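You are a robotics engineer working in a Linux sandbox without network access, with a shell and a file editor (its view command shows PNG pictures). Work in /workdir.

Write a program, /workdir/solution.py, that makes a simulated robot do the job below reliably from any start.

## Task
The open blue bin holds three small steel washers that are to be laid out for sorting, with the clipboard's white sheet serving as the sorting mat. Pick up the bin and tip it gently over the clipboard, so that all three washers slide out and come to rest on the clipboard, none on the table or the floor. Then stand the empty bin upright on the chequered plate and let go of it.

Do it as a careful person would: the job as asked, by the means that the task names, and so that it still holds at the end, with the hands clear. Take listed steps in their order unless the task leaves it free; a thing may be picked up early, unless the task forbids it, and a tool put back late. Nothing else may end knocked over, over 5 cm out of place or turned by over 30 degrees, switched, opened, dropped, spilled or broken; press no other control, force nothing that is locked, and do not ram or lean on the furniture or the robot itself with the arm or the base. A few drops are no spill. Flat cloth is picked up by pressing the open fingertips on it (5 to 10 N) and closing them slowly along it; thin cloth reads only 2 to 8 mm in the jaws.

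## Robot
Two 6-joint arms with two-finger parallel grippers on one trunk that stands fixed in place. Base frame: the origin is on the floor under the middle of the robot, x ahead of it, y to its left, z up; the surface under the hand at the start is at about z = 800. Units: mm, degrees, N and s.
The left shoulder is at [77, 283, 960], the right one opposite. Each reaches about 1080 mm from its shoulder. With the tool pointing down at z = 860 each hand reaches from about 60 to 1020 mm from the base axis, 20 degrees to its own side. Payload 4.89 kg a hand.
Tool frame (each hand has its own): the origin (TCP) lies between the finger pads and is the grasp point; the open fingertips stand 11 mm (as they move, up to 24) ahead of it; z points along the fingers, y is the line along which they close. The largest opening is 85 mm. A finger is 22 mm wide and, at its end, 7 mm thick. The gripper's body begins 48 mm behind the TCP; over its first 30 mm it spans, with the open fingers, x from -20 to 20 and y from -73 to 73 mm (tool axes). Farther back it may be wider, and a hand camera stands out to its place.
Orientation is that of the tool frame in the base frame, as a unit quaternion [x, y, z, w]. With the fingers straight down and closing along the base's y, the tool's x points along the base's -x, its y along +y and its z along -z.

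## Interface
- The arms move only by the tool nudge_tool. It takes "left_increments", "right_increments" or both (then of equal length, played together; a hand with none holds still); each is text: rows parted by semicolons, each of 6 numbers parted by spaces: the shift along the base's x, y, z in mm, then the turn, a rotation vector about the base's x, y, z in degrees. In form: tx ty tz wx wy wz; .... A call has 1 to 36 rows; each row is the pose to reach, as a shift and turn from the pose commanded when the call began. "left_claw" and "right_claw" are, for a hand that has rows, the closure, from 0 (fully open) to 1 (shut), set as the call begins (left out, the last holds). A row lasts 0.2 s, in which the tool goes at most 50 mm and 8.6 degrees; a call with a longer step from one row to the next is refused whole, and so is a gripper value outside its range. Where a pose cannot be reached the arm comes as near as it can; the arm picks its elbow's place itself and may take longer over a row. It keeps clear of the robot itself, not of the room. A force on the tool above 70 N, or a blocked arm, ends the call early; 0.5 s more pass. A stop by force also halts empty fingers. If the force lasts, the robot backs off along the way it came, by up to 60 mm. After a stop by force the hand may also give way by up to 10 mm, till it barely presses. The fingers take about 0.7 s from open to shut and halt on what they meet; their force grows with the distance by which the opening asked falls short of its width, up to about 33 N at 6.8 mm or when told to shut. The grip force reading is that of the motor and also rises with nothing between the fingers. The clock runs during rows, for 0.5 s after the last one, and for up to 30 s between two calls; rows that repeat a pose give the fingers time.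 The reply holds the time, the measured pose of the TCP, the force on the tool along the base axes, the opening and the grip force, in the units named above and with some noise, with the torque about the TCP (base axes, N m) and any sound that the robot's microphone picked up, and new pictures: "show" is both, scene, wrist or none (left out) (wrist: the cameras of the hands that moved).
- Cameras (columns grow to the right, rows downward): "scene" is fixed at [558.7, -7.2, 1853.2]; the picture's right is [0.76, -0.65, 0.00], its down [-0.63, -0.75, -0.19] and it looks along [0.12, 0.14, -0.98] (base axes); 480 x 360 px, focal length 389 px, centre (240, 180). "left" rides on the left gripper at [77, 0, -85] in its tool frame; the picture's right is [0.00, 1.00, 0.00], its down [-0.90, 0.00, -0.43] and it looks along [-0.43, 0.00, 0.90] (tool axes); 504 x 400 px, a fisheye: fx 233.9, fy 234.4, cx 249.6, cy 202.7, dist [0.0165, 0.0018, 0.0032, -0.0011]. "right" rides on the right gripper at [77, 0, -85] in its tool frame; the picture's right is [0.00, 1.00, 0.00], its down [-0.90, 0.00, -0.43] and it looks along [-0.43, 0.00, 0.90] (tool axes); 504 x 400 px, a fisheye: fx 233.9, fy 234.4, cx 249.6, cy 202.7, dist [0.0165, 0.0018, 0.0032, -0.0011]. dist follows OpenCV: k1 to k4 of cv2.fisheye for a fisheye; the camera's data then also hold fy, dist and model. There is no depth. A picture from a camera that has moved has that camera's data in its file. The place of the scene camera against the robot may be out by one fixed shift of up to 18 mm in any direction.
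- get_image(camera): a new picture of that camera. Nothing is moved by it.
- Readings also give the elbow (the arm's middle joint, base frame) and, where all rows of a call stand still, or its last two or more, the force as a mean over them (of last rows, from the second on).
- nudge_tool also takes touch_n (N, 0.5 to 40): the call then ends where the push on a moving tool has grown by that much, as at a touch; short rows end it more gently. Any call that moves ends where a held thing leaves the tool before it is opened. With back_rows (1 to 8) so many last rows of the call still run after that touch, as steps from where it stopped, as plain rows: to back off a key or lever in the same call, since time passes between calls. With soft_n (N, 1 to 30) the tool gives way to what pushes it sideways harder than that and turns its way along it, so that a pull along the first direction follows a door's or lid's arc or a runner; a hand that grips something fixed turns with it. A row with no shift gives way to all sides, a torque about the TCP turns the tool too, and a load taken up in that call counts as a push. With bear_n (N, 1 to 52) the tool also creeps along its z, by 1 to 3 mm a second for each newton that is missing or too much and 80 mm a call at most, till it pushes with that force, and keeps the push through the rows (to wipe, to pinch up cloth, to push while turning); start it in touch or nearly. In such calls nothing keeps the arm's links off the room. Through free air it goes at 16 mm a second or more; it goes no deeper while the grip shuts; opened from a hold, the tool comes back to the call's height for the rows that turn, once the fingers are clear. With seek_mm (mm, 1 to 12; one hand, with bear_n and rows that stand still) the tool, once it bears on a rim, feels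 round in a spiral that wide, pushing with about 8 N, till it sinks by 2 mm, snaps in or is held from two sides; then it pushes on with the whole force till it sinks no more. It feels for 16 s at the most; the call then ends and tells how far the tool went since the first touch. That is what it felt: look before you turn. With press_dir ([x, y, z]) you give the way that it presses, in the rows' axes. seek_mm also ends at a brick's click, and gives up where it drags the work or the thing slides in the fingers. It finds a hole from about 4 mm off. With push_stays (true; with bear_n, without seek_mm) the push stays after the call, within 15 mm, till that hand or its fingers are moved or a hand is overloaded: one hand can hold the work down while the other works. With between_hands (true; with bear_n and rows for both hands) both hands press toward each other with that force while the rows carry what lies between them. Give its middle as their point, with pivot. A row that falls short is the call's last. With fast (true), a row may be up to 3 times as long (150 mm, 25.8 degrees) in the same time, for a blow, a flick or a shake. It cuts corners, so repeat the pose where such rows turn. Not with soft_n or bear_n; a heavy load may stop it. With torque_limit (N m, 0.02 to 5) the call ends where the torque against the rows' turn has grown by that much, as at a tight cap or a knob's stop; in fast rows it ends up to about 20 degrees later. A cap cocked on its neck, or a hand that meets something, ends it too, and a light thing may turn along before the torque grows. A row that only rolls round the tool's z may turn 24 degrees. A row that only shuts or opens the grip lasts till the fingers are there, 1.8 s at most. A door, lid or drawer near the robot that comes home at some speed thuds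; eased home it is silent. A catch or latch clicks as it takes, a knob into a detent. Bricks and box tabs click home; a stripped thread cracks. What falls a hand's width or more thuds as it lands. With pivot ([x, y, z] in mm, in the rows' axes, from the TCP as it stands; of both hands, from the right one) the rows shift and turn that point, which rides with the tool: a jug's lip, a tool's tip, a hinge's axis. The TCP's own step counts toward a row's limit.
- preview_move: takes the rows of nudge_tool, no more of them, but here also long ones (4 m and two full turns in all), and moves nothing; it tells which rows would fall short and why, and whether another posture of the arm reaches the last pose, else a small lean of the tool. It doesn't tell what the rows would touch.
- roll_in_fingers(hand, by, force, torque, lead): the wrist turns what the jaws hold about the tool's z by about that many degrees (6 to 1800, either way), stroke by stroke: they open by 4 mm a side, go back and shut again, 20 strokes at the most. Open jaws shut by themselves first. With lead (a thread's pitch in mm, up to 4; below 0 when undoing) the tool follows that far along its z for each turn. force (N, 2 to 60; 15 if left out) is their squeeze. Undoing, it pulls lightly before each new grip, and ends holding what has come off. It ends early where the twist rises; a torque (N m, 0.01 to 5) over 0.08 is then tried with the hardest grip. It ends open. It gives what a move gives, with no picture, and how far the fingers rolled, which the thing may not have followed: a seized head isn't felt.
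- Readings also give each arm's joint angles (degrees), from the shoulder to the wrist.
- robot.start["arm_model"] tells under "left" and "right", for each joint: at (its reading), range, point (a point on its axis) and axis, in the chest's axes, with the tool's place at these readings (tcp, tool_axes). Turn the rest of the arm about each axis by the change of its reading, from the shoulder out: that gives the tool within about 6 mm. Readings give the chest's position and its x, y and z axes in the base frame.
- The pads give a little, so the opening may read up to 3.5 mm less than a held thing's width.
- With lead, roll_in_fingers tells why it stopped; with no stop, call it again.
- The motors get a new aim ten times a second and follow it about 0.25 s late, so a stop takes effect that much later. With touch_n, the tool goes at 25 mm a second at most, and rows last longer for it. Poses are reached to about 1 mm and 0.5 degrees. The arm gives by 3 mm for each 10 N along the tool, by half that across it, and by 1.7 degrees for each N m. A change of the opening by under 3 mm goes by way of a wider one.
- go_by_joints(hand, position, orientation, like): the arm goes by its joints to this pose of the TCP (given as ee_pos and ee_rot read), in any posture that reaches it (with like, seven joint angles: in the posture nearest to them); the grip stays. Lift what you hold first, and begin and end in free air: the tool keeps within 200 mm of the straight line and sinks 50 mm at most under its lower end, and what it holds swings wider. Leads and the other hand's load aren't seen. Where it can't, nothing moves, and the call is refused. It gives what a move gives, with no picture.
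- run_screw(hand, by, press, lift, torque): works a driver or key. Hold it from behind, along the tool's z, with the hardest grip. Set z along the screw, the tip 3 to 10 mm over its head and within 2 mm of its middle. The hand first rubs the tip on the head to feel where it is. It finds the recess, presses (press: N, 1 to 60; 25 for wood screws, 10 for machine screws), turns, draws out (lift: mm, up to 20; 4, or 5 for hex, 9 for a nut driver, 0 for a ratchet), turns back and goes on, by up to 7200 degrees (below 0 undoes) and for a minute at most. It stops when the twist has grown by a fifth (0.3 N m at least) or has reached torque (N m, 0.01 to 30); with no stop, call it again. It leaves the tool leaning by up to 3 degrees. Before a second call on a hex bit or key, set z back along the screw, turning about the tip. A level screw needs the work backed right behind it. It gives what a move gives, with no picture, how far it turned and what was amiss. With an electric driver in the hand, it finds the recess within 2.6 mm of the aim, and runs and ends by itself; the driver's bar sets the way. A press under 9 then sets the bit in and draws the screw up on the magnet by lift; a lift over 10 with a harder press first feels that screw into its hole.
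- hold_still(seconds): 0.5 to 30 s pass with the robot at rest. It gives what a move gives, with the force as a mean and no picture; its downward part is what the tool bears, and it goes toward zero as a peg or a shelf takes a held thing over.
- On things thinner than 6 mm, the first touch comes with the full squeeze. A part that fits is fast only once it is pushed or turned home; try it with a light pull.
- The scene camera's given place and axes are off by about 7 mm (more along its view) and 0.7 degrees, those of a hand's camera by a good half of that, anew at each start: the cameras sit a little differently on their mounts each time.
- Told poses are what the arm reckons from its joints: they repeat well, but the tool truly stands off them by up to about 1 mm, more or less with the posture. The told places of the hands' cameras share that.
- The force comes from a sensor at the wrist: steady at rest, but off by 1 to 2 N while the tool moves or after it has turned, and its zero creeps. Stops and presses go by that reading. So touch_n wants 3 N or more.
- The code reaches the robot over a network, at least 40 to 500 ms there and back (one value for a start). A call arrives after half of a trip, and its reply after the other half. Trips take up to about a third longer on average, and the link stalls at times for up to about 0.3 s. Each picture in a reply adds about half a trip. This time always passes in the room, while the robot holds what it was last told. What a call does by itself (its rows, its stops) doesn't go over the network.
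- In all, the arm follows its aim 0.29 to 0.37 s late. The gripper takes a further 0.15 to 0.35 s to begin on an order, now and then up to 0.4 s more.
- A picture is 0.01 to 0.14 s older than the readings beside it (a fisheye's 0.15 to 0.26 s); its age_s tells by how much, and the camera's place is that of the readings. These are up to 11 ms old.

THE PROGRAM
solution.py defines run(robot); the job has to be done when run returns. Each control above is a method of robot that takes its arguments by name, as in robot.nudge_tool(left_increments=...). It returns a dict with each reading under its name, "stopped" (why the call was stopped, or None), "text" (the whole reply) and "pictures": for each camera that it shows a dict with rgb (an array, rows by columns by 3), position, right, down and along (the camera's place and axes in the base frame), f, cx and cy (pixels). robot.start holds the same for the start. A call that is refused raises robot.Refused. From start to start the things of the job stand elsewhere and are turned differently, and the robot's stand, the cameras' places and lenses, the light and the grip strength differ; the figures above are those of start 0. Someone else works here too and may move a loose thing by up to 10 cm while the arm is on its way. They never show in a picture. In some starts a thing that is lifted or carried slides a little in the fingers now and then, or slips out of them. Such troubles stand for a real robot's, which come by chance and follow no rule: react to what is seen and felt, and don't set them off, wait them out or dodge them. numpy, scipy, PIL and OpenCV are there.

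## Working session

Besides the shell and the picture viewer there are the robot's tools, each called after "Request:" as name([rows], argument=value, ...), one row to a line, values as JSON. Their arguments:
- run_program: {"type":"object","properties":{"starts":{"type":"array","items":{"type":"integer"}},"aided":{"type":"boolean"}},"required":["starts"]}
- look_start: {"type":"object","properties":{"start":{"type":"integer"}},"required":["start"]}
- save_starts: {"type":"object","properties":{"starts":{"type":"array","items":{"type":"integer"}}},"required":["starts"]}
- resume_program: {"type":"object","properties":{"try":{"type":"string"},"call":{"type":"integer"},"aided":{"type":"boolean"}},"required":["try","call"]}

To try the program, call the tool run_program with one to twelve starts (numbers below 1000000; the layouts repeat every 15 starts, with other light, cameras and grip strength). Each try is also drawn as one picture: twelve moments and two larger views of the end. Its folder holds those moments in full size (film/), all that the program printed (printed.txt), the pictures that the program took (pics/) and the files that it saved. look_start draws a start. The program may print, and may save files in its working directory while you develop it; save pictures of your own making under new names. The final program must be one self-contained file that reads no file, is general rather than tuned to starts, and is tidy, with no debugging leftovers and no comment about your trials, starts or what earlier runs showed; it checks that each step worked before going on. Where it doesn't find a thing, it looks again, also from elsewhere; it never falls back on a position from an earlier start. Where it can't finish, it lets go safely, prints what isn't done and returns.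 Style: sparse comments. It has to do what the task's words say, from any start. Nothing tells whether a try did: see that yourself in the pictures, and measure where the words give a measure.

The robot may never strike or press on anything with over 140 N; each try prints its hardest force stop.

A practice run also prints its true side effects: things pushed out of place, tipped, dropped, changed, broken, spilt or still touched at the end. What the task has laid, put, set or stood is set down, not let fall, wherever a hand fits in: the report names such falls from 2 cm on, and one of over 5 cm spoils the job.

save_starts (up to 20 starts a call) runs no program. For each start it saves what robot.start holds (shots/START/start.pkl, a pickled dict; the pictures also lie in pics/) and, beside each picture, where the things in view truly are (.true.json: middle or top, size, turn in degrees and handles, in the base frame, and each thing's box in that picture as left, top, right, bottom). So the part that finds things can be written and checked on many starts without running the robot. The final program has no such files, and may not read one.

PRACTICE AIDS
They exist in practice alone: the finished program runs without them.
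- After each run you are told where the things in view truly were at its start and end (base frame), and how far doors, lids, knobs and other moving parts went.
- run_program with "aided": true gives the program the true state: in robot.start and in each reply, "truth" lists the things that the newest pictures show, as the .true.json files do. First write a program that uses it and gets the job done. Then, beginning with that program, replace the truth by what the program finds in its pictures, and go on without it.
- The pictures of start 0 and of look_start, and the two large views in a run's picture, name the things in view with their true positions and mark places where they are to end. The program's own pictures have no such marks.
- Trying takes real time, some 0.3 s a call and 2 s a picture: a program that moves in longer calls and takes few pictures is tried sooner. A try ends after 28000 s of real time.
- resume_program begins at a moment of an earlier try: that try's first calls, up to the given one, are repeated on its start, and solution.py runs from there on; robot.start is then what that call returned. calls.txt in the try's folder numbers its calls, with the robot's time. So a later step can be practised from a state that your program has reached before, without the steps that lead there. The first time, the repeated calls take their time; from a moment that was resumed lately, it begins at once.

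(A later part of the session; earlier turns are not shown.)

View /workdir/v/m.png

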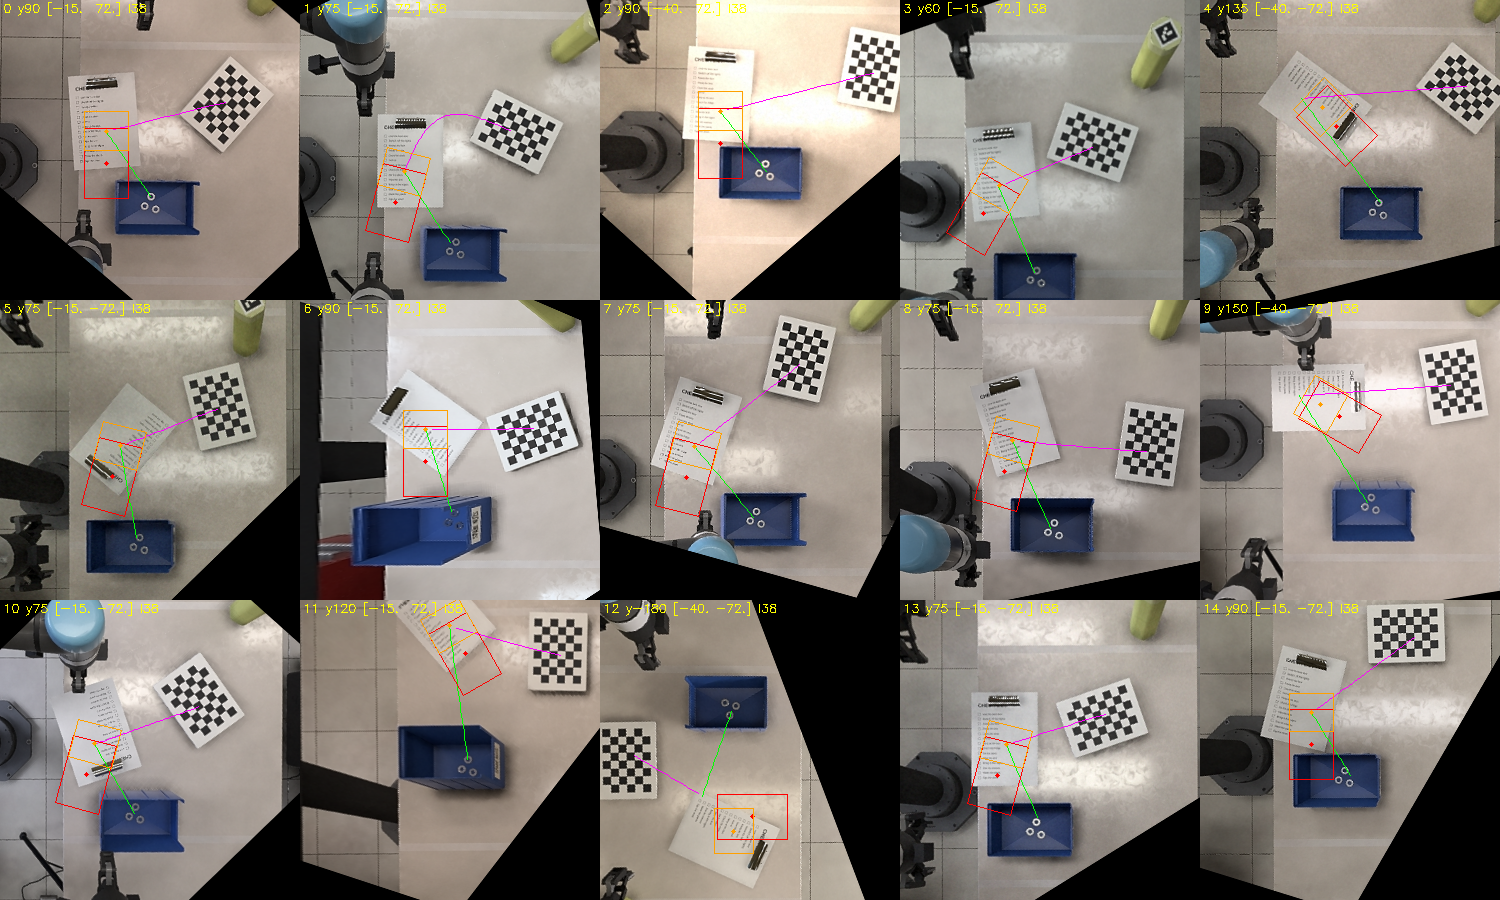

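View /workdir/v/m2.png

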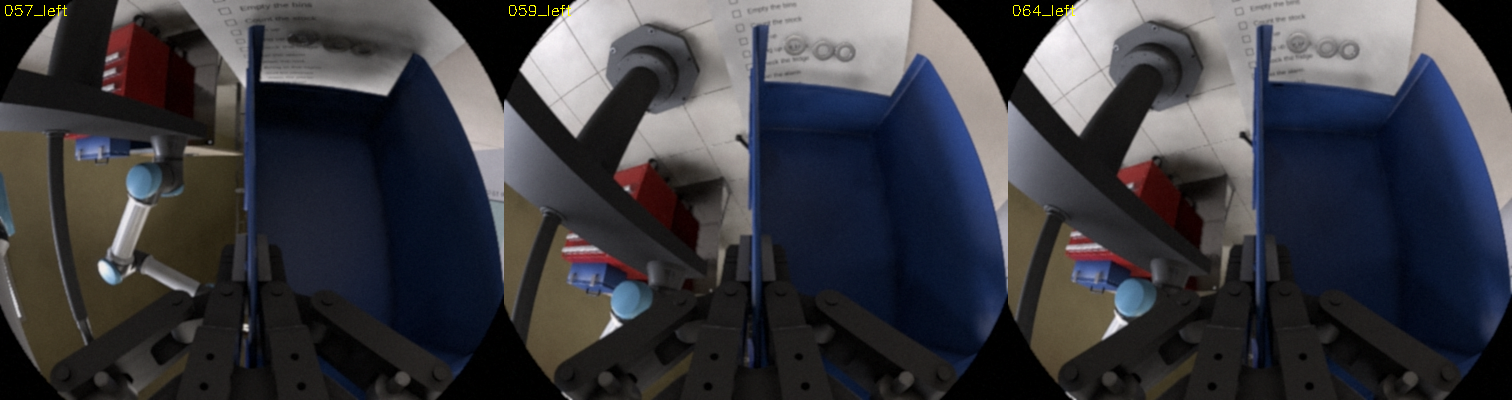

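```bash
cd /workdir && cat build.sh && wc -l src/*.py && cat src/a_base.py src/b_view.py src/c_flat.py
```

```text
cat src/a_*.py src/b_*.py src/c_*.py src/d_*.py src/e_*.py src/f_*.py src/g_*.py 2>/dev/null > sol.py
cat sol.py dev_tail.py > solution.py
   95 src/a_base.py
   97 src/b_view.py
  122 src/c_flat.py
  137 src/d_bin.py
   68 src/e_arm.py
  210 src/f_plan.py
  436 src/g_job.py
 1165 total
"""Tip the washers out of the blue bin onto the clipboard, then stand the bin on the plate."""
import cv2
import numpy as np
from scipy import fft
from scipy.optimize import least_squares
from scipy.spatial.distance import cdist
from scipy.spatial.transform import Rotation

TABLE = 800.0
SHEET_TOP = TABLE + 5
PLATE_TOP = TABLE + 20
SHEET = np.array([105.0, 148.0])  # half sizes; the clip is at the +y end
CLIP = (-50.0, 50.0, 102.0, 137.0)
PLATE = np.array([122.0, 92.0])
SQUARE = 25.0
POST_RADIUS, POST_HEIGHT = 45.0, 192.0
WASHER_RADII = 6.3, 11.8

# Bin frame: origin under its middle, x toward the low front wall, z up.
BIN_L, BIN_W, BIN_H = 116.0, 74.6, 124.4
LIP_H, GAP_W, WALL_Y, DRAFT = 68.0, 63.3, 72.0, 3.6
BIN_CORNERS = np.array([[x * (BIN_L - inset), y * (BIN_W - inset), z]
                        for x in (-1, 1) for y in (-1, 1) for z, inset in ((0, DRAFT), (BIN_H, 0))])
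BIN_MIDDLE = np.array([0, 0, BIN_H / 2])

HANDS = ("left", "right")
OUTWARD = {"left": 1, "right": -1}
DOWN = np.diag([-1.0, 1.0, -1.0])
inv = np.linalg.inv
norm = np.linalg.norm


def turn(axis, degrees):
    angle = np.radians(np.asarray(degrees, float))
    j, k = (axis + 1) % 3, (axis + 2) % 3
    R = np.zeros(angle.shape + (3, 3))
    R[..., axis, axis] = 1
    R[..., j, j] = R[..., k, k] = np.cos(angle)
    R[..., k, j] = np.sin(angle)
    R[..., j, k] = -np.sin(angle)
    return R


def frame(R, p):
    R, p = np.asarray(R, float), np.asarray(p, float)
    P = np.zeros(np.broadcast_shapes(R.shape[:-2], p.shape[:-1]) + (4, 4))
    P[..., :3, :3], P[..., :3, 3], P[..., 3, 3] = R, p, 1
    return P


def shift(x=0.0, y=0.0, z=0.0):
    return frame(np.eye(3), [x, y, z])


def flat(x, y, z, yaw):
    return frame(turn(2, yaw), [x, y, z])


def apply(P, points):
    return np.asarray(points, float) @ np.swapaxes(P[..., :3, :3], -1, -2) + (P[..., None, :3, 3] if P.ndim > 2 else P[:3, 3])


def wrap(degrees, period=360):
    return (degrees + period / 2) % period - period / 2


def yaw_of(P):
    return np.degrees(np.arctan2(-P[0, 1], P[1, 1]))


def tilt_of(P):
    return np.degrees(np.arccos(np.clip(P[2, 2], -1, 1)))


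def rotvec(A, B):
    return Rotation.from_matrix(B[:3, :3] @ A[:3, :3].T).as_rotvec(degrees=True)


def apart(A, B):
    return norm(B[:3, 3] - A[:3, 3]), norm(rotvec(A, B))


def moved_by(A, B, period=360):
    """How far a thing on the table has shifted, with its turn counted at 2 mm a degree."""
    return norm(B[:3, 3] - A[:3, 3]) + 2 * abs(wrap(yaw_of(B) - yaw_of(A), period))


def line(A, B, mm=35.0, degrees=6.0):
    distance, angle = apart(A, B)
    count = int(np.ceil(max(1, distance / mm, angle / degrees)))
    t = np.arange(1, count + 1)[:, None] / count
    R = Rotation.from_rotvec(t * rotvec(A, B), degrees=True).as_matrix() @ A[:3, :3]
    return frame(R, A[:3, 3] + t * (B[:3, 3] - A[:3, 3]))


def disc(radius):
    return cv2.getStructuringElement(cv2.MORPH_ELLIPSE, (2 * radius + 1, 2 * radius + 1))


def grow(mask, radius):
    return cv2.dilate(mask.astype(np.uint8), disc(radius)) > 0


def without_specks(mask, least):
    _, labels, stats, _ = cv2.connectedComponentsWithStats(mask.astype(np.uint8))
    return mask & (stats[:, cv2.CC_STAT_AREA] > least)[labels]


class View:
    """One picture, its camera model, and masks of the bin's blue and of what hides the table."""

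    def __init__(self, picture, arms, gripper=None):
        self.rgb = np.asarray(picture["rgb"], np.float32)
        self.position = np.array(picture["position"], float)
        axes = np.array([picture["right"], picture["down"], picture["along"]], float).T
        self.axes = Rotation.from_matrix(axes).as_matrix()
        self.focal = np.array([picture["f"], picture.get("fy", picture["f"])], float)
        self.centre = np.array([picture["cx"], picture["cy"]], float)
        self.on_hand = picture.get("model") == "fisheye"
        self.dist = np.array(picture["dist"], float) if self.on_hand else None

        smooth = cv2.GaussianBlur(self.rgb, (0, 0), 0.8)
        grey = smooth.mean(2)
        self.white = np.percentile(grey, 85)
        pale = (grey > 0.75 * self.white) & (smooth.max(2) < 250)
        cast = np.median(smooth[pale], 0) if pale.sum() > 200 else np.ones(3)
        self.colour = smooth * (cast.mean() / cast)
        r, g, b = self.colour.transpose(2, 0, 1)
        tint = b - (r + g) / 2
        core = (tint > 0.24 * b + 2) & (b - g > 0.5 * (b - r)) & (b - r > 0.7 * (b - g))
        core = cv2.morphologyEx(core.astype(np.uint8), cv2.MORPH_OPEN, disc(1)).astype(np.float32)
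        level = cv2.blur(tint * core, (7, 7)) / (cv2.blur(core, (7, 7)) + 1e-6)
        self.blue = ~grow(core == 0, 2) | (grow(core, 2) & (tint > 0.5 * level))
        self.plain = tint < 0.15 * b + 1
        self.dark = (grey < 0.42 * self.white) & ~self.blue
        if gripper is None:
            _, labels = cv2.connectedComponents(self.dark.astype(np.uint8))
            rim = np.unique(np.concatenate([labels[0], labels[-1], labels[:, 0], labels[:, -1]]))
            self.gripper, self.unsure = np.isin(labels, rim[rim > 0]), self.dark
        else:
            self.gripper = self.unsure = gripper
        self.hidden = grow(self.gripper | self.blue, 3) | self.behind(arms)

    def behind(self, spheres):
        """Mask of the pixels that these spheres (x, y, z, radius) cover, leaving out those at the camera itself."""
        height, width = self.blue.shape
        rays = self.rays(np.dstack(np.meshgrid(np.arange(1, width, 3), np.arange(1, height, 3))))
        offsets = spheres[:, :3] - self.position
        away = norm(offsets, axis=1) > 150
        tangents = np.sqrt((offsets[away] ** 2).sum(1) - (spheres[away, 3] + 14) ** 2)
        covered = (rays @ offsets[away].T > tangents).any(-1)
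        return cv2.resize(covered.astype(np.uint8), (width, height), interpolation=cv2.INTER_NEAREST) > 0

    def distort(self, angle):
        return 1 + sum(k * angle ** (2 * i + 2) for i, k in enumerate(self.dist))

    def project(self, points):
        v = (np.asarray(points, float) - self.position) @ self.axes
        if not self.on_hand:
            return v[..., :2] / np.maximum(v[..., 2:], 1e-3) * self.focal + self.centre
        r = np.hypot(v[..., 0], v[..., 1]) + 1e-9
        angle = np.minimum(np.arctan2(r, v[..., 2]), 1.6)
        return v[..., :2] * (angle * self.distort(angle) / r)[..., None] * self.focal + self.centre

    def rays(self, pixels):
        m = (np.asarray(pixels, float) - self.centre) / self.focal
        if self.on_hand:
            angle = bent = norm(m, axis=-1, keepdims=True) + 1e-9
            for _ in range(5):
                angle = bent / self.distort(angle)
            v = np.concatenate([m * np.sin(angle) / bent, np.cos(angle)], -1)
        else:
            v = np.concatenate([m, np.ones_like(m[..., :1])], -1)
        return v / norm(v, axis=-1, keepdims=True) @ self.axes.T

    def on_level(self, pixels, z):
        d = self.rays(pixels)
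        return self.position + d * ((z - self.position[2]) / np.minimum(d[..., 2:], -1e-3))

    def sample(self, image, points, outside=0):
        uv = self.project(points).astype(np.float32)
        return cv2.remap(image.astype(np.float32), uv[..., 0], uv[..., 1], cv2.INTER_LINEAR,
                         borderMode=cv2.BORDER_CONSTANT, borderValue=outside)


def grid(half, step):
    """Points of a level square about the origin; x runs along the columns, y along the rows."""
    ticks = (np.arange(2 * round(half / step)) - round(half / step) + 0.5) * step
    x, y = np.meshgrid(ticks, ticks)
    return np.dstack([x, y, np.zeros_like(x)])


CELL, MOST_ERROR = 4.0, 28.0
DOUBT = 0.35  # taken off a match's score for each view that could see the whole thing


def coarse(layers):
    return np.array([cv2.resize(layer.astype(np.float32), None, fx=0.5, fy=0.5, interpolation=cv2.INTER_AREA)
                     for layer in layers])


def top_view(view, points):
    grey = view.sample(view.rgb.mean(2), points)
    steep = (view.position[2] - points[..., 2]) > 0.3 * norm(points - view.position, axis=-1)
    return grey + 8, (view.sample(view.hidden, points, 1) < 0.1) & steep


def within(points, x0, x1, y0, y1):
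    x, y = points[..., 0], points[..., 1]
    return ((x > x0) & (x < x1) & (y > y0) & (y < y1)).astype(np.float32)


class Sheet:
    """The clipboard from above: a pale outline, the clip, a column of print and a blank rest."""
    level, reach, period = SHEET_TOP, 192, 360

    @staticmethod
    def features(view, points):
        grey, seen = top_view(view, points)
        soft = np.log(cv2.GaussianBlur(grey, (0, 0), 1.5))
        gy, gx = np.gradient(soft)
        size = np.sqrt(gx ** 2 + gy ** 2 + 0.006 ** 2)
        fine = cv2.GaussianBlur(grey, (0, 0), 0.8)
        ink = 1 - fine / cv2.morphologyEx(fine, cv2.MORPH_CLOSE, np.ones((7, 7)))
        metal = 1 - fine / cv2.morphologyEx(fine, cv2.MORPH_CLOSE, np.ones((25, 25)))
        seen = ~grow(~seen, 3)
        layers = gx / size, gy / size, np.clip((ink - 0.02) / 0.05, 0, 1) - 0.1, np.clip((metal - 0.1) / 0.3, 0, 1) - 0.15, 1
        return coarse([layer * seen for layer in layers])

    @staticmethod
    def pattern(local):
        def softened(x0, x1, y0, y1):
            return cv2.GaussianBlur(within(local, x0, x1, y0, y1), (0, 0), 1.5)

        w, h = SHEET
        gy, gx = np.gradient(softened(-w, w, -h, h))
        clip = within(local, *CLIP)
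        text = within(local, -85, -22, -125, 85)
        blank = within(local, 8, w - 10, -h + 10, 92) + within(local, -w + 10, 8, -h + 10, -130)
        plain = within(local, -w + 8, w - 8, -h + 8, 92)
        whole = np.hypot(gx, gy) / 200 + within(local, -w, w, -h, h) / 10500
        return coarse([gx / 250, gy / 250, text / 2000 - blank / 3000, clip / 1400 - plain / 3500, -DOUBT * whole])


class Plate:
    """The plate from above: a chequer of 8 by 6 squares in a white border."""
    level, reach, period = PLATE_TOP, 160, 180

    @staticmethod
    def features(view, points):
        grey, seen = top_view(view, points)
        grey = cv2.GaussianBlur(grey, (0, 0), 1.0)
        black = np.clip((0.8 - grey / cv2.dilate(grey, np.ones((17, 17)))) / 0.3, 0, 1)
        return coarse([(black - 0.25) * seen, seen])

    @staticmethod
    def pattern(local):
        board = within(local, -4 * SQUARE, 4 * SQUARE, -3 * SQUARE, 3 * SQUARE)
        squares = np.floor(local[..., :2] / SQUARE).sum(-1) % 2
        border = within(local, -PLATE[0], PLATE[0], -PLATE[1], PLATE[1]) - board
        return coarse([(board * (2 * squares - 1) - 0.7 * border) / 1000, -DOUBT * (board + border) / 2800])


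FLATS = {"sheet": Sheet, "plate": Plate}


def match_flat(kind, views, centre, radius, yaws):
    """Best score and pose within radius of centre; each camera's vote is allowed its likely error."""
    steps, spare = round(radius / CELL), round(MOST_ERROR / CELL)
    origin = np.array([centre[0], centre[1], kind.level])
    points = grid((steps + spare) * CELL + kind.reach, CELL / 2) + origin
    size = (fft.next_fast_len(len(points) // 2, real=True),) * 2
    spectra = [fft.rfft2(kind.features(view, points), size) for view in views]
    errors = [min(MOST_ERROR, (3 if view.on_hand else 20) + 0.008 * norm(view.position - origin) ** 2
                  / max(view.position[2] - kind.level, 50)) for view in views]
    stencil, span = grid(kind.reach, CELL / 2), 2 * (steps + spare) + 1
    best = -np.inf, None
    for yaw in yaws:
        pattern = fft.rfft2(kind.pattern(stencil @ turn(2, yaw)), size).conj()
        total = 0
        for error, spectrum in zip(errors, spectra):
            vote = fft.irfft2((spectrum * pattern).sum(0), size)[:span, :span]
            loose = cv2.dilate(vote, disc(max(1, int(error / CELL))))
            total = total + loose + min(0.6, (5 / error) ** 2) * (vote - loose)
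        _, score, _, (column, row) = cv2.minMaxLoc(total[spare:-spare, spare:-spare].astype(np.float32))
        if score > best[0]:
            x, y = origin[:2] + CELL * (np.array([column, row]) - steps)
            best = score, flat(x, y, kind.level, yaw)
    return best


def refine_flat(kind, views, pose, radius):
    return match_flat(kind, views, pose[:2, 3], radius, yaw_of(pose) + np.arange(-3, 4))


def find_flat(kind, views, centre=(750, 0), radius=650):
    return refine_flat(kind, views, match_flat(kind, views, centre, radius, np.arange(0, kind.period, 5))[1], 20)


def count_washers(view, sheet):
    """Number of rings of a washer's size on the sheet, told by the direction of their two edges."""
    local = grid(160, 1.0)
    points = apply(sheet, (local + [0, 0, 2]).reshape(-1, 3)).reshape(local.shape)
    in_bin = cv2.morphologyEx(view.blue.astype(np.uint8), cv2.MORPH_CLOSE, disc(15))
    gy, gx = np.gradient(np.log(cv2.GaussianBlur(top_view(view, points)[0], (0, 0), 0.6)))
    edges = (gx + 1j * gy) ** 2 / (gx ** 2 + gy ** 2 + 0.012 ** 2) * (view.sample(in_bin, points, 1) < 0.1)
    offsets = np.add.outer(1j * np.arange(-16, 17), np.arange(-16, 17))
    rims = [np.exp(-(np.abs(offsets) - radius) ** 2 / 2) for radius in WASHER_RADII]
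    ring = np.mean([rim / rim.sum() for rim in rims], 0) * np.exp(2j * np.angle(offsets))
    score = cv2.filter2D(edges.real, -1, ring.real) + cv2.filter2D(edges.imag, -1, ring.imag)
    score *= within(local, -SHEET[0], SHEET[0], -SHEET[1], CLIP[2] - 22)
    return int(((score == cv2.dilate(score, disc(6))) & (score > 0.43)).sum())
```

```bash
cd /workdir && cat src/d_bin.py src/e_arm.py
```

```text
BOX_EDGES = np.array([(i, i | bit) for i in range(8) for bit in (1, 2, 4) if not i & bit])
NOTCH = np.array([[BIN_L, -GAP_W, BIN_H], [BIN_L, -GAP_W, LIP_H], [BIN_L, GAP_W, LIP_H], [BIN_L, GAP_W, BIN_H]])
MOUTH = np.array([[BIN_L, -1, BIN_H], [-BIN_L, -1, BIN_H], [-BIN_L, 1, BIN_H], [BIN_L, 1, BIN_H]]) * [1, WALL_Y - 1, 1]
LABEL = np.array([[BIN_L, y, z] for y, z in ((-55, 31), (-55, 56), (55, 56), (55, 31), (-55, 31))])


def outside_chain(chain, eye, rays):
    normals = np.cross(chain[:-1] - eye, chain[1:] - eye)
    normals *= (-np.sign(normals @ (chain.mean(0) - eye)) / norm(normals, axis=1))[:, None]
    return (rays @ normals.T).max(1)


def outside_bin(pose, eye, rays):
    """Angle by which each ray misses the bin's blue; below zero where it hits."""
    eye, rays = (eye - pose[:3, 3]) @ pose[:3, :3], rays @ pose[:3, :3]
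    corners = BIN_CORNERS - eye
    normals = np.cross(corners[BOX_EDGES[:, 0]], corners[BOX_EDGES[:, 1]])
    normals *= (-np.sign(normals @ corners.mean(0)) / norm(normals, axis=1))[:, None]
    outline = normals[(normals @ corners.T).max(1) < 1e-6]
    if len(outline) == 0:
        return np.full(len(rays), -1.0)
    miss = (rays @ outline.T).max(1)
    if (eye[2] > BIN_H) != (eye[0] > BIN_L):
        miss = np.maximum(miss, -np.maximum(outside_chain(NOTCH, eye, rays), outside_chain(MOUTH, eye, rays)))
    if eye[0] > BIN_L:
        miss = np.maximum(miss, -outside_chain(LABEL, eye, rays))
    return miss


class Outline:
    """Rays along the border between blue and background near a place, and rays to either side of it."""

    def __init__(self, view, near, radius=260.0):
        self.eye, self.focal, self.on_hand = view.position, view.focal[0], view.on_hand
        far = norm(near - self.eye)
        blue = without_specks(view.blue, 3000 if far < 300 else 60)
        clear = without_specks(view.plain & ~view.unsure & ~view.blue, 1500 if far < 300 else 0)
        border = blue & grow(~blue, 1) & grow(clear, 3) & ~grow(view.unsure & ~grow(blue, 1), 2)
        widest = np.sqrt(1 - (radius / far) ** 2) if far > radius else -1

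        def pick(mask, most):
            rays = view.rays(np.argwhere(mask)[:, ::-1])
            rays = rays[rays @ (near - self.eye) / far > widest]
            return rays[::1 + len(rays) // most]

        self.border = pick(border, 300)
        self.inner = pick(blue & ~grow(~blue, 1), 800)
        self.outer = pick(clear & grow(blue, 25), 1500)

    def error(self, pose, eye):
        return outside_bin(pose, eye, self.border) * self.focal + 0.5


def fit_bin(outlines, guess, freedom, pivot=(0, 0, 0)):
    """Fit the bin to the outlines; freedom is the spread allowed for its shift and turn in its own axes."""
    outlines = [o for o in outlines if len(o.border) > 25]
    if not outlines:
        return guess, 0.0
    slack = np.array([[2.0 if o.on_hand else 14.0] for o in outlines]) * (len(outlines) > 1)

    def unpack(u):
        step = u[:6] * freedom
        R = Rotation.from_rotvec(step[3:], degrees=True).as_matrix()
        pose = guess @ frame(R, step[:3] + pivot - R @ pivot)
        return pose, [o.eye for o in outlines] + u[6:].reshape(-1, 3) * slack

    def residuals(u, scale):
        pose, eyes = unpack(u)
        e = np.concatenate([o.error(pose, eye) for o, eye in zip(outlines, eyes)]) / scale
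        return np.concatenate([0.5 * np.sign(e) * np.sqrt(np.log1p(e * e)), u])

    u = np.zeros(6 + 3 * len(outlines))
    for scale in (8.0, 3.0, 1.2):
        u = least_squares(residuals, u, args=(scale,), method="lm", max_nfev=12 * len(u), xtol=1e-3, ftol=1e-3).x
    pose, eyes = unpack(u)
    border, inner, outer = [], [], []
    for o, eye in zip(outlines, eyes):
        border.append(np.abs(o.error(pose, eye)) < 2.5)
        inner.append(outside_bin(pose, eye, o.inner) * o.focal < 1)
        outer.append(outside_bin(pose, eye, o.outer) * o.focal > -2)
    border, inner, outer = (np.concatenate(hits).mean() for hits in (border, inner, outer))
    return pose, float(border * inner * outer ** 2)


ON_TABLE = np.array([60, 60, 0.3, 0.05, 0.05, 25])
STANDING = np.array([60, 60, 8, 3, 3, 25])
ON_END = np.array([8, 60, 60, 25, 3, 3])
IN_FINGERS = np.array([15, 1.5, 15, 2.5, 15, 1.5])


def blobs_on_table(view, mask, z, least, most):
    """Middles of the patches whose area, seen at height z, lies in the given range."""
    _, labels, stats, middles = cv2.connectedComponentsWithStats(mask.astype(np.uint8))
    found = []
    for area, middle in zip(stats[1:, cv2.CC_STAT_AREA], middles[1:]):
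        p = view.on_level(middle, z)
        size = area * (norm(p - view.position) / view.focal[0]) ** 2
        if area > 60 and least < size < most and 150 < p[0] < 1350 and abs(p[1]) < 950:
            found.append((size, p))
    return [p for _, p in sorted(found, key=lambda item: -item[0])]


def find_bin(views, tipped_yaw=None):
    """The bin standing upright or, if it may have tipped toward tipped_yaw, on its front."""
    places = []
    for view in views:
        for p in blobs_on_table(view, grow(view.blue, 1), TABLE + BIN_H / 2, 9000, 110000):
            if all(norm(p - q) > 90 for q in places):
                places.append(p)
    fits = [(None, 0.0)]
    for p in places[:4]:
        outlines = [Outline(view, p) for view in views]
        pose, _ = max((fit_bin(outlines, flat(p[0], p[1], TABLE, yaw), ON_TABLE) for yaw in (0, 45, 90, 135)),
                      key=lambda fit: fit[1])
        fits += [fit_bin(outlines, pose @ flat(0, 0, 0, yaw), ON_TABLE if tipped_yaw is None else STANDING)
                 for yaw in (0, 180)]
        if tipped_yaw is not None:
            on_end = flat(p[0], p[1], TABLE, tipped_yaw) @ frame(turn(1, 90), [-BIN_H / 2, 0, BIN_L])
            fits.append(fit_bin(outlines, on_end, ON_END, BIN_MIDDLE))
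    return max(fits, key=lambda fit: fit[1])


def find_post(views):
    """Foot of the yellow post, by how much of its axis shows yellow; None if it is out of sight."""
    feet = grid(900, 15) + [700, 0, 0]
    votes = np.zeros(feet.shape[:2])
    for view in views:
        r, g, b = view.colour.transpose(2, 0, 1)
        yellow = (g > 0.96 * r) & (b < 0.75 * g) & (g > 0.4 * view.white)
        evidence = cv2.blur(np.where(yellow, 1.0, np.where(view.hidden, 0.0, -0.5)), (7, 7))
        for z in np.linspace(TABLE + 10, TABLE + POST_HEIGHT - 30, 6):
            votes += view.sample(evidence, feet + [0, 0, z]) / 6
    if votes.max() < 0.3:
        return None
    return feet[votes > 0.9 * votes.max()].mean(0)[:2]


# The left arm's geometry; the right arm is its mirror image.
PAN_AXIS = np.array([60.0, 420.0, 960.0])
UPPER_ARM, FOREARM, SIDE_STEP, WRIST_STEP, HAND_LENGTH = 425.0, 392.0, 134.0, 100.0, 242.0
TOOL_AT_ZERO = np.array([[-1.0, 0, 0], [0, 0, -1], [0, -1, 0]])
LOWEST = np.array([-100, -55, 0, -60, 10, -173])
HIGHEST = np.array([100, 108, 160, 265, 166, 173])
PARKED = np.array([-5.0, -30, 100, 100, 90, 0])

# Spheres (x, y, z, radius) that cover the column, upper arm, forearm, two wrist links and the hand.
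LINK_SPHERES = [
    [(0, 0, -110, 70), (0, 0, 0, 68), (0, -80, 0, 64), (0, -150, 0, 66)],
    [(0, -138, z, 56) for z in range(70, 400, 60)] + [(0, y, UPPER_ARM, 63) for y in (-150, -80, -15)],
    [(0, -7, z, 46) for z in range(80, 360, 52)],
    [(0, y, 0, 47) for y in (12, -40, -90)] + [(x, -SIDE_STEP, 0, 47) for x in (-20, 35)],
    [(0, 0, z, 46) for z in (-262, -215, -165)],
    [(0, 0, -115, 43), (0, 0, -72, 38), (84, 0, -103, 32)],
]
RADII = np.array([sphere[3] for link in LINK_SPHERES for sphere in link], float)
LINK_OF = np.array([i for i, link in enumerate(LINK_SPHERES) for _ in link])
SELF_PAIRS = np.argwhere(LINK_OF[None] - LINK_OF[:, None] >= np.where(LINK_OF == 1, 2, 3)[:, None]).T


def mirrored(hand, poses):
    mirror = np.diag([1.0, OUTWARD[hand], 1, 1])
    return mirror @ poses @ mirror


def joints_for(hand, poses):
    """Joint angles with the elbow up, and how much reach is left over."""
    poses = mirrored(hand, poses)
    R = poses[:, :3, :3]
    wrist = poses[:, :3, 3] - HAND_LENGTH * R[:, :, 2] - PAN_AXIS
    radius = np.hypot(wrist[:, 0], wrist[:, 1])
    pan = -np.degrees(np.arctan2(wrist[:, 1], wrist[:, 0]) + np.arcsin(np.minimum(1, SIDE_STEP / radius)))
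    M = turn(2, pan) @ R @ TOOL_AT_ZERO.T
    pitch = np.arctan2(M[:, 0, 1], M[:, 2, 1])
    out = np.sqrt(np.maximum(radius ** 2 - SIDE_STEP ** 2, 0)) - WRIST_STEP * np.cos(pitch)
    up = wrist[:, 2] + WRIST_STEP * np.sin(pitch)
    span = np.hypot(out, up)
    elbow = np.arccos(np.clip((span ** 2 - UPPER_ARM ** 2 - FOREARM ** 2) / (2 * UPPER_ARM * FOREARM), -1, 1))
    lift = np.arctan2(out, up) - np.arctan2(FOREARM * np.sin(elbow), UPPER_ARM + FOREARM * np.cos(elbow))
    bend = wrap(np.degrees(lift + elbow - pitch) - 103) + 103
    swing, roll = np.arccos(np.clip(M[:, 1, 1], -1, 1)), np.arctan2(M[:, 1, 0], -M[:, 1, 2])
    q = np.column_stack([pan, np.degrees(lift), np.degrees(elbow), bend, np.degrees(swing), np.degrees(roll)])
    return q, np.minimum(UPPER_ARM + FOREARM - span, radius - SIDE_STEP - 40)


def arm_at(hand, q):
    """Tool poses and sphere centres for rows of joint angles."""
    column = frame(turn(2, -q[:, 0]), PAN_AXIS)
    upper = column @ frame(turn(1, q[:, 1]), [0, 0, 0])
    fore = upper @ frame(turn(1, q[:, 2]), [0, 0, UPPER_ARM])
    wrist = fore @ frame(turn(1, -q[:, 3]), [0, 0, FOREARM])
    tool = (wrist @ frame(turn(0, q[:, 4]) @ turn(1, q[:, 5]) @ TOOL_AT_ZERO, [WRIST_STEP, -SIDE_STEP, 0])
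            @ shift(z=HAND_LENGTH))
    spheres = [apply(link, np.array(own)[:, :3]) for link, own in zip((column, upper, fore, wrist, tool, tool), LINK_SPHERES)]
    return mirrored(hand, tool), np.concatenate(spheres, 1) * [1, OUTWARD[hand], 1]


def other(hand):
    return HANDS[1 - HANDS.index(hand)]


def gap_to_bin(bins, points):
    local = apply(inv(bins), points) - BIN_MIDDLE
    return norm(np.maximum(np.abs(local) - [BIN_L, BIN_W, BIN_H / 2], 0), axis=-1)
```

```bash
cd /workdir && cat src/f_plan.py
```

```text
CARRY = TABLE + 62
HOVER = 70.0
# Place along the wall, lean of the tool, and what the poorer hold or view costs.
GRASPS = ((-15, 38, 0), (-40, 38, 0.7), (-15, 45, 1), (-20, 30, 0.7), (-60, 38, 2), (-40, 45, 1.7), (-40, 22, 2.5))
LAST_TILT = 122.0
IMPOSSIBLE = np.inf


def grasp(side, along, lean):
    """Tool pose in the bin's frame: astride a side wall, leaning back, the palm on the rim, the camera looking in."""
    depth = 48 * np.cos(np.radians(lean)) - 11.5 * np.sin(np.radians(lean))
    return frame(turn(1, 180 - lean) @ turn(2, 180), [along, side * WALL_Y, BIN_H - depth])


def at_height(bins, heights):
    bins = bins.copy()
    bins[:, 2, 3] += heights - apply(bins, BIN_CORNERS)[..., 2].min(1)
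    return bins


def levelling(pose):
    """Bin poses that take it to carrying height and turn it level about its middle."""
    tilt = np.degrees(np.arctan2(-pose[2, 0], pose[2, 2]))
    R = turn(2, yaw_of(pose)) @ turn(1, np.linspace(tilt, 0, 2 + int(abs(tilt) / 6))[int(abs(tilt) < 20):])
    return at_height(frame(R, apply(pose, BIN_MIDDLE) - R @ BIN_MIDDLE), CARRY)


def pouring(sheet, yaw, lag, tilts):
    """Bin poses for these tilts: from lag away, the lip comes down close to the sheet, just short of its middle."""
    tilts = np.atleast_1d(tilts).astype(float)
    R = turn(2, yaw) @ turn(1, tilts)
    lip = apply(sheet, [0, -15, 0]) - 30 * turn(2, yaw)[:, 0]
    anchor = np.column_stack([np.interp(tilts, (30, 90), (0, BIN_L)), 0 * tilts, LIP_H + 0 * tilts])
    origin = lip - np.einsum("nij,nj->ni", R, anchor) + np.outer(np.interp(tilts, (0, 80), (1, 0)), lag)
    heights = np.interp(tilts, (0, 25, 70, 88, 99), (CARRY - SHEET_TOP, 41, 41, 22, 10))
    return at_height(frame(R, origin), SHEET_TOP + heights)


def carrying(start, end, long_way, detour):
    """Level bin poses from start to end, bowed sideways by detour."""
    swing = wrap(yaw_of(end) - yaw_of(start))
    swing -= 360 * np.sign(swing) * long_way
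    travel = end[:3, 3] - start[:3, 3]
    count = int(max(1, (norm(travel) + 2 * abs(detour)) / 25, abs(swing) / 5)) + 1
    t = np.arange(1, count + 1) / count
    sideways = np.cross([0, 0, 1], travel) / (norm(travel) + 1e-6)
    places = start[:3, 3] + np.outer(t, travel) + np.outer(np.sin(np.pi * t) * detour, sideways)
    return frame(turn(2, yaw_of(start) + t * swing), places), abs(swing) / 150 + abs(detour) / 150


class Planner:
    """Costs and choices for one hand, with the other hand parked."""

    def __init__(self, hand, post, things):
        self.hand = hand
        across = [pose[1, 3] for pose in things] + ([] if post is None else [post[1]])
        self.sides = min(-480, min(across) - 100), max(480, max(across) + 100)
        self.obstacles = np.column_stack([arm_at(other(hand), PARKED[None])[1][0], RADII + 15])
        if post is not None:
            stack = [(*post, z, POST_RADIUS + 25) for z in np.linspace(TABLE + 20, TABLE + POST_HEIGHT - 30, 4)]
            self.obstacles = np.vstack([self.obstacles, stack])

    def cost(self, tools, bins=None):
        """Grows as the path nears a joint limit, the end of reach or a collision."""
        q, reach = joints_for(self.hand, tools)
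        room = np.minimum(q - LOWEST, HIGHEST - q)[:, [0, 1, 3, 4, 5]].min()
        room = min(room, HIGHEST[2] - q[:, 2].max())
        if room < 0 or reach.min() < 4 or np.abs(np.diff(q, axis=0)).max(initial=0) > 35:
            return IMPOSSIBLE
        spheres = arm_at(self.hand, q)[1]
        moving, radii = spheres[:, LINK_OF > 0], RADII[LINK_OF > 0]
        a, b = SELF_PAIRS
        gaps = [(norm(spheres[:, a] - spheres[:, b], axis=-1) - RADII[a] - RADII[b]).min() - 10,
                (moving[..., 2] - radii).min() - PLATE_TOP,
                (cdist(moving.reshape(-1, 3), self.obstacles[:, :3]) - self.obstacles[:, 3]
                 - np.tile(radii, len(q))[:, None]).min()]
        if bins is not None:
            gaps.append((gap_to_bin(bins, spheres[:, LINK_OF < 5]) - RADII[LINK_OF < 5]).min() - 15)
            gaps.append((gap_to_bin(bins, self.obstacles[:, :3]) - self.obstacles[:, 3]).min())
        if min(gaps) < 0:
            return IMPOSSIBLE
        across = spheres[:, LINK_OF > 1, 1]
        beside = max(self.sides[0] - across.min(), across.max() - self.sides[1])
        shortfall = np.maximum(0, 1 - np.array([room / 20, reach.min() / 25, *np.divide(gaps, 50)]))
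        return (shortfall ** 2).sum() + max(0, beside / 80) ** 2

    def free_move(self, start, end, standing=None):
        """Cost and tool path between two poses, through the joints, raised where something is in the way."""
        q0, q1 = joints_for(self.hand, np.array([start, end]))[0]
        t = np.linspace(0, 1, int(np.abs(q1 - q0).max() / 5) + 4)[:, None]
        direct = arm_at(self.hand, q0 + t * (q1 - q0))[0]
        direct[-1] = end
        options = []
        for rise in (0, 50, 100, 160):
            tools = direct.copy()
            tools[:, 2, 3] += rise * np.sqrt(np.sin(np.pi * t[:, 0]).clip(0))
            cost = self.cost(tools[1:]) + rise / 500
            if standing is not None and cost < IMPOSSIBLE:
                spheres = arm_at(self.hand, joints_for(self.hand, tools[1:])[0])[1]
                fingers = apply(tools[1:], [[0, -45, 0], [0, 45, 0]])
                gap = min((gap_to_bin(standing, spheres) - RADII).min(), gap_to_bin(standing, fingers).min() - 18)
                cost += IMPOSSIBLE if gap < 3 else max(0, 1 - gap / 25)
            options.append((cost, tools[1:]))
        return min(options, key=lambda option: option[0])

    def carry(self, grip, start, end):
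        best = IMPOSSIBLE, None
        for detours in ((0,), (-120, 120, -240, 240)):
            for long_way in (0, 1):
                for detour in detours:
                    bins, cost = carrying(start, end, long_way, detour)
                    if cost < best[0]:
                        best = min(best, (cost + self.cost(bins @ grip, bins), bins), key=lambda option: option[0])
            if best[0] < IMPOSSIBLE:
                break
        return best

    def hover(self, standing, grip):
        """A pose clear of the bin's rim: straight off it or back along the fingers, whichever is easier."""
        options = standing @ shift(z=HOVER) @ grip, standing @ grip @ shift(z=-HOVER / max(-grip[2, 2], 0.6))
        return min(options, key=lambda pose: self.cost(pose[None]))

    def overlook(self, start, sheet, standing):
        """The most easily reached pose from which the hand's camera looks down on the sheet."""
        outward = -self.inward(sheet)
        options = []
        for lean in (0, 20, 40):
            R = turn(2, np.degrees(np.arctan2(outward[1], outward[0]))) @ turn(1, -lean) @ DOWN
            pose = frame(R, sheet[:3, 3]) @ shift(-77, 0, -190 - 2 * lean)
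            options.append((self.free_move(start, pose, standing)[0] + lean / 40, pose))
        return min(options, key=lambda option: option[0])

    def inward(self, pose):
        way = (PAN_AXIS * [1, OUTWARD[self.hand], 0] - pose[:3, 3]) * [1, 1, 0]
        return way / norm(way)

    def standing_places(self, grip, plate):
        """Reachable poses on the plate, best first: on its middle and along it where that can be done."""
        options = []
        for short in (0, 12, 24, 38, 52):
            for angle in range(0, 360, 15):
                pose = flat(*(plate[:3, 3] + short * self.inward(plate)), yaw_of(plate) + angle)
                bins = np.array([shift(z=CARRY - PLATE_TOP) @ pose, pose])
                askew = min(abs(wrap(angle, 180)), 45)
                cost = self.cost(bins @ grip, bins) + short / 7 + (askew > 0) * (2 + askew / 30)
                if cost < IMPOSSIBLE:
                    options.append((cost, pose))
            if options and min(cost for cost, _ in options) < (short + 12) / 7:
                break
        return sorted(options, key=lambda option: option[0])

    def to_plate(self, grip, start, places):
        """Cost, carrying path and final pose of the bin."""
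        best = IMPOSSIBLE, None, None
        for cost, pose in places[:12]:
            if cost >= best[0]:
                break
            more, bins = self.carry(grip, start, shift(z=CARRY - PLATE_TOP) @ pose)
            best = min(best, (cost + more, bins, pose), key=lambda option: option[0])
        return best

    def to_sheet(self, grip, start, sheet, places, bound=IMPOSSIBLE):
        """Cost, carrying path, and direction and lag of the pour, with the way on to the plate counted in."""
        options = []
        for yaw in yaw_of(start) + np.arange(0, 360, 15):
            for lag in (0, 80, 160, 260):
                way = yaw, lag * self.inward(sheet)
                bins = pouring(sheet, *way, np.linspace(0, LAST_TILT, 13))
                cost = self.cost(bins @ grip, bins)
                options.append((cost + lag / 80 + 0.2 * np.cos(np.radians(yaw - yaw_of(sheet))) ** 2, way, bins[0]))
                if cost < 1:
                    break
        best = bound, None, None
        floor = places[0][0] if places else 0
        for cost, way, over in sorted(options, key=lambda option: option[0]):
            if cost + floor >= best[0]:
                break
            more, bins = self.carry(grip, start, over)
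            if cost + more + floor < best[0]:
                more += min(self.to_plate(grip, over, places)[0], floor + 12)
                best = min(best, (cost + more, bins, way), key=lambda option: option[0])
        return best


def choose_grasp(standing, sheet, plate, post, poured):
    """The hand's planner and the grasp that do the rest of the job most easily."""
    lift = np.array([standing, *levelling(standing)])
    options = []
    for hand in HANDS:
        planner = Planner(hand, post, (standing, sheet, plate))
        for side in (1, -1):
            for along, lean, strain in GRASPS:
                grip = grasp(side, along, lean)
                cost = planner.cost(np.array([planner.hover(standing, grip), *lift @ grip]), np.array([standing, *lift])) + strain
                if cost < IMPOSSIBLE:
                    places = planner.standing_places(grip, plate)
                    options.append((cost + (places[0][0] if places else 20), cost, planner, grip, places))
    best = IMPOSSIBLE, None, None
    for least, cost, planner, grip, places in sorted(options, key=lambda option: option[0]):
        if least >= best[0]:
            break
        if poured:
            cost += min(planner.to_plate(grip, lift[-1], places)[0], 30)
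        else:
            cost += planner.to_sheet(grip, lift[-1], sheet, places, best[0] - cost)[0] + (0 if places else 20)
        if cost < best[0] - 1e-6:
            best = cost, planner, grip
    return best[1:]
```

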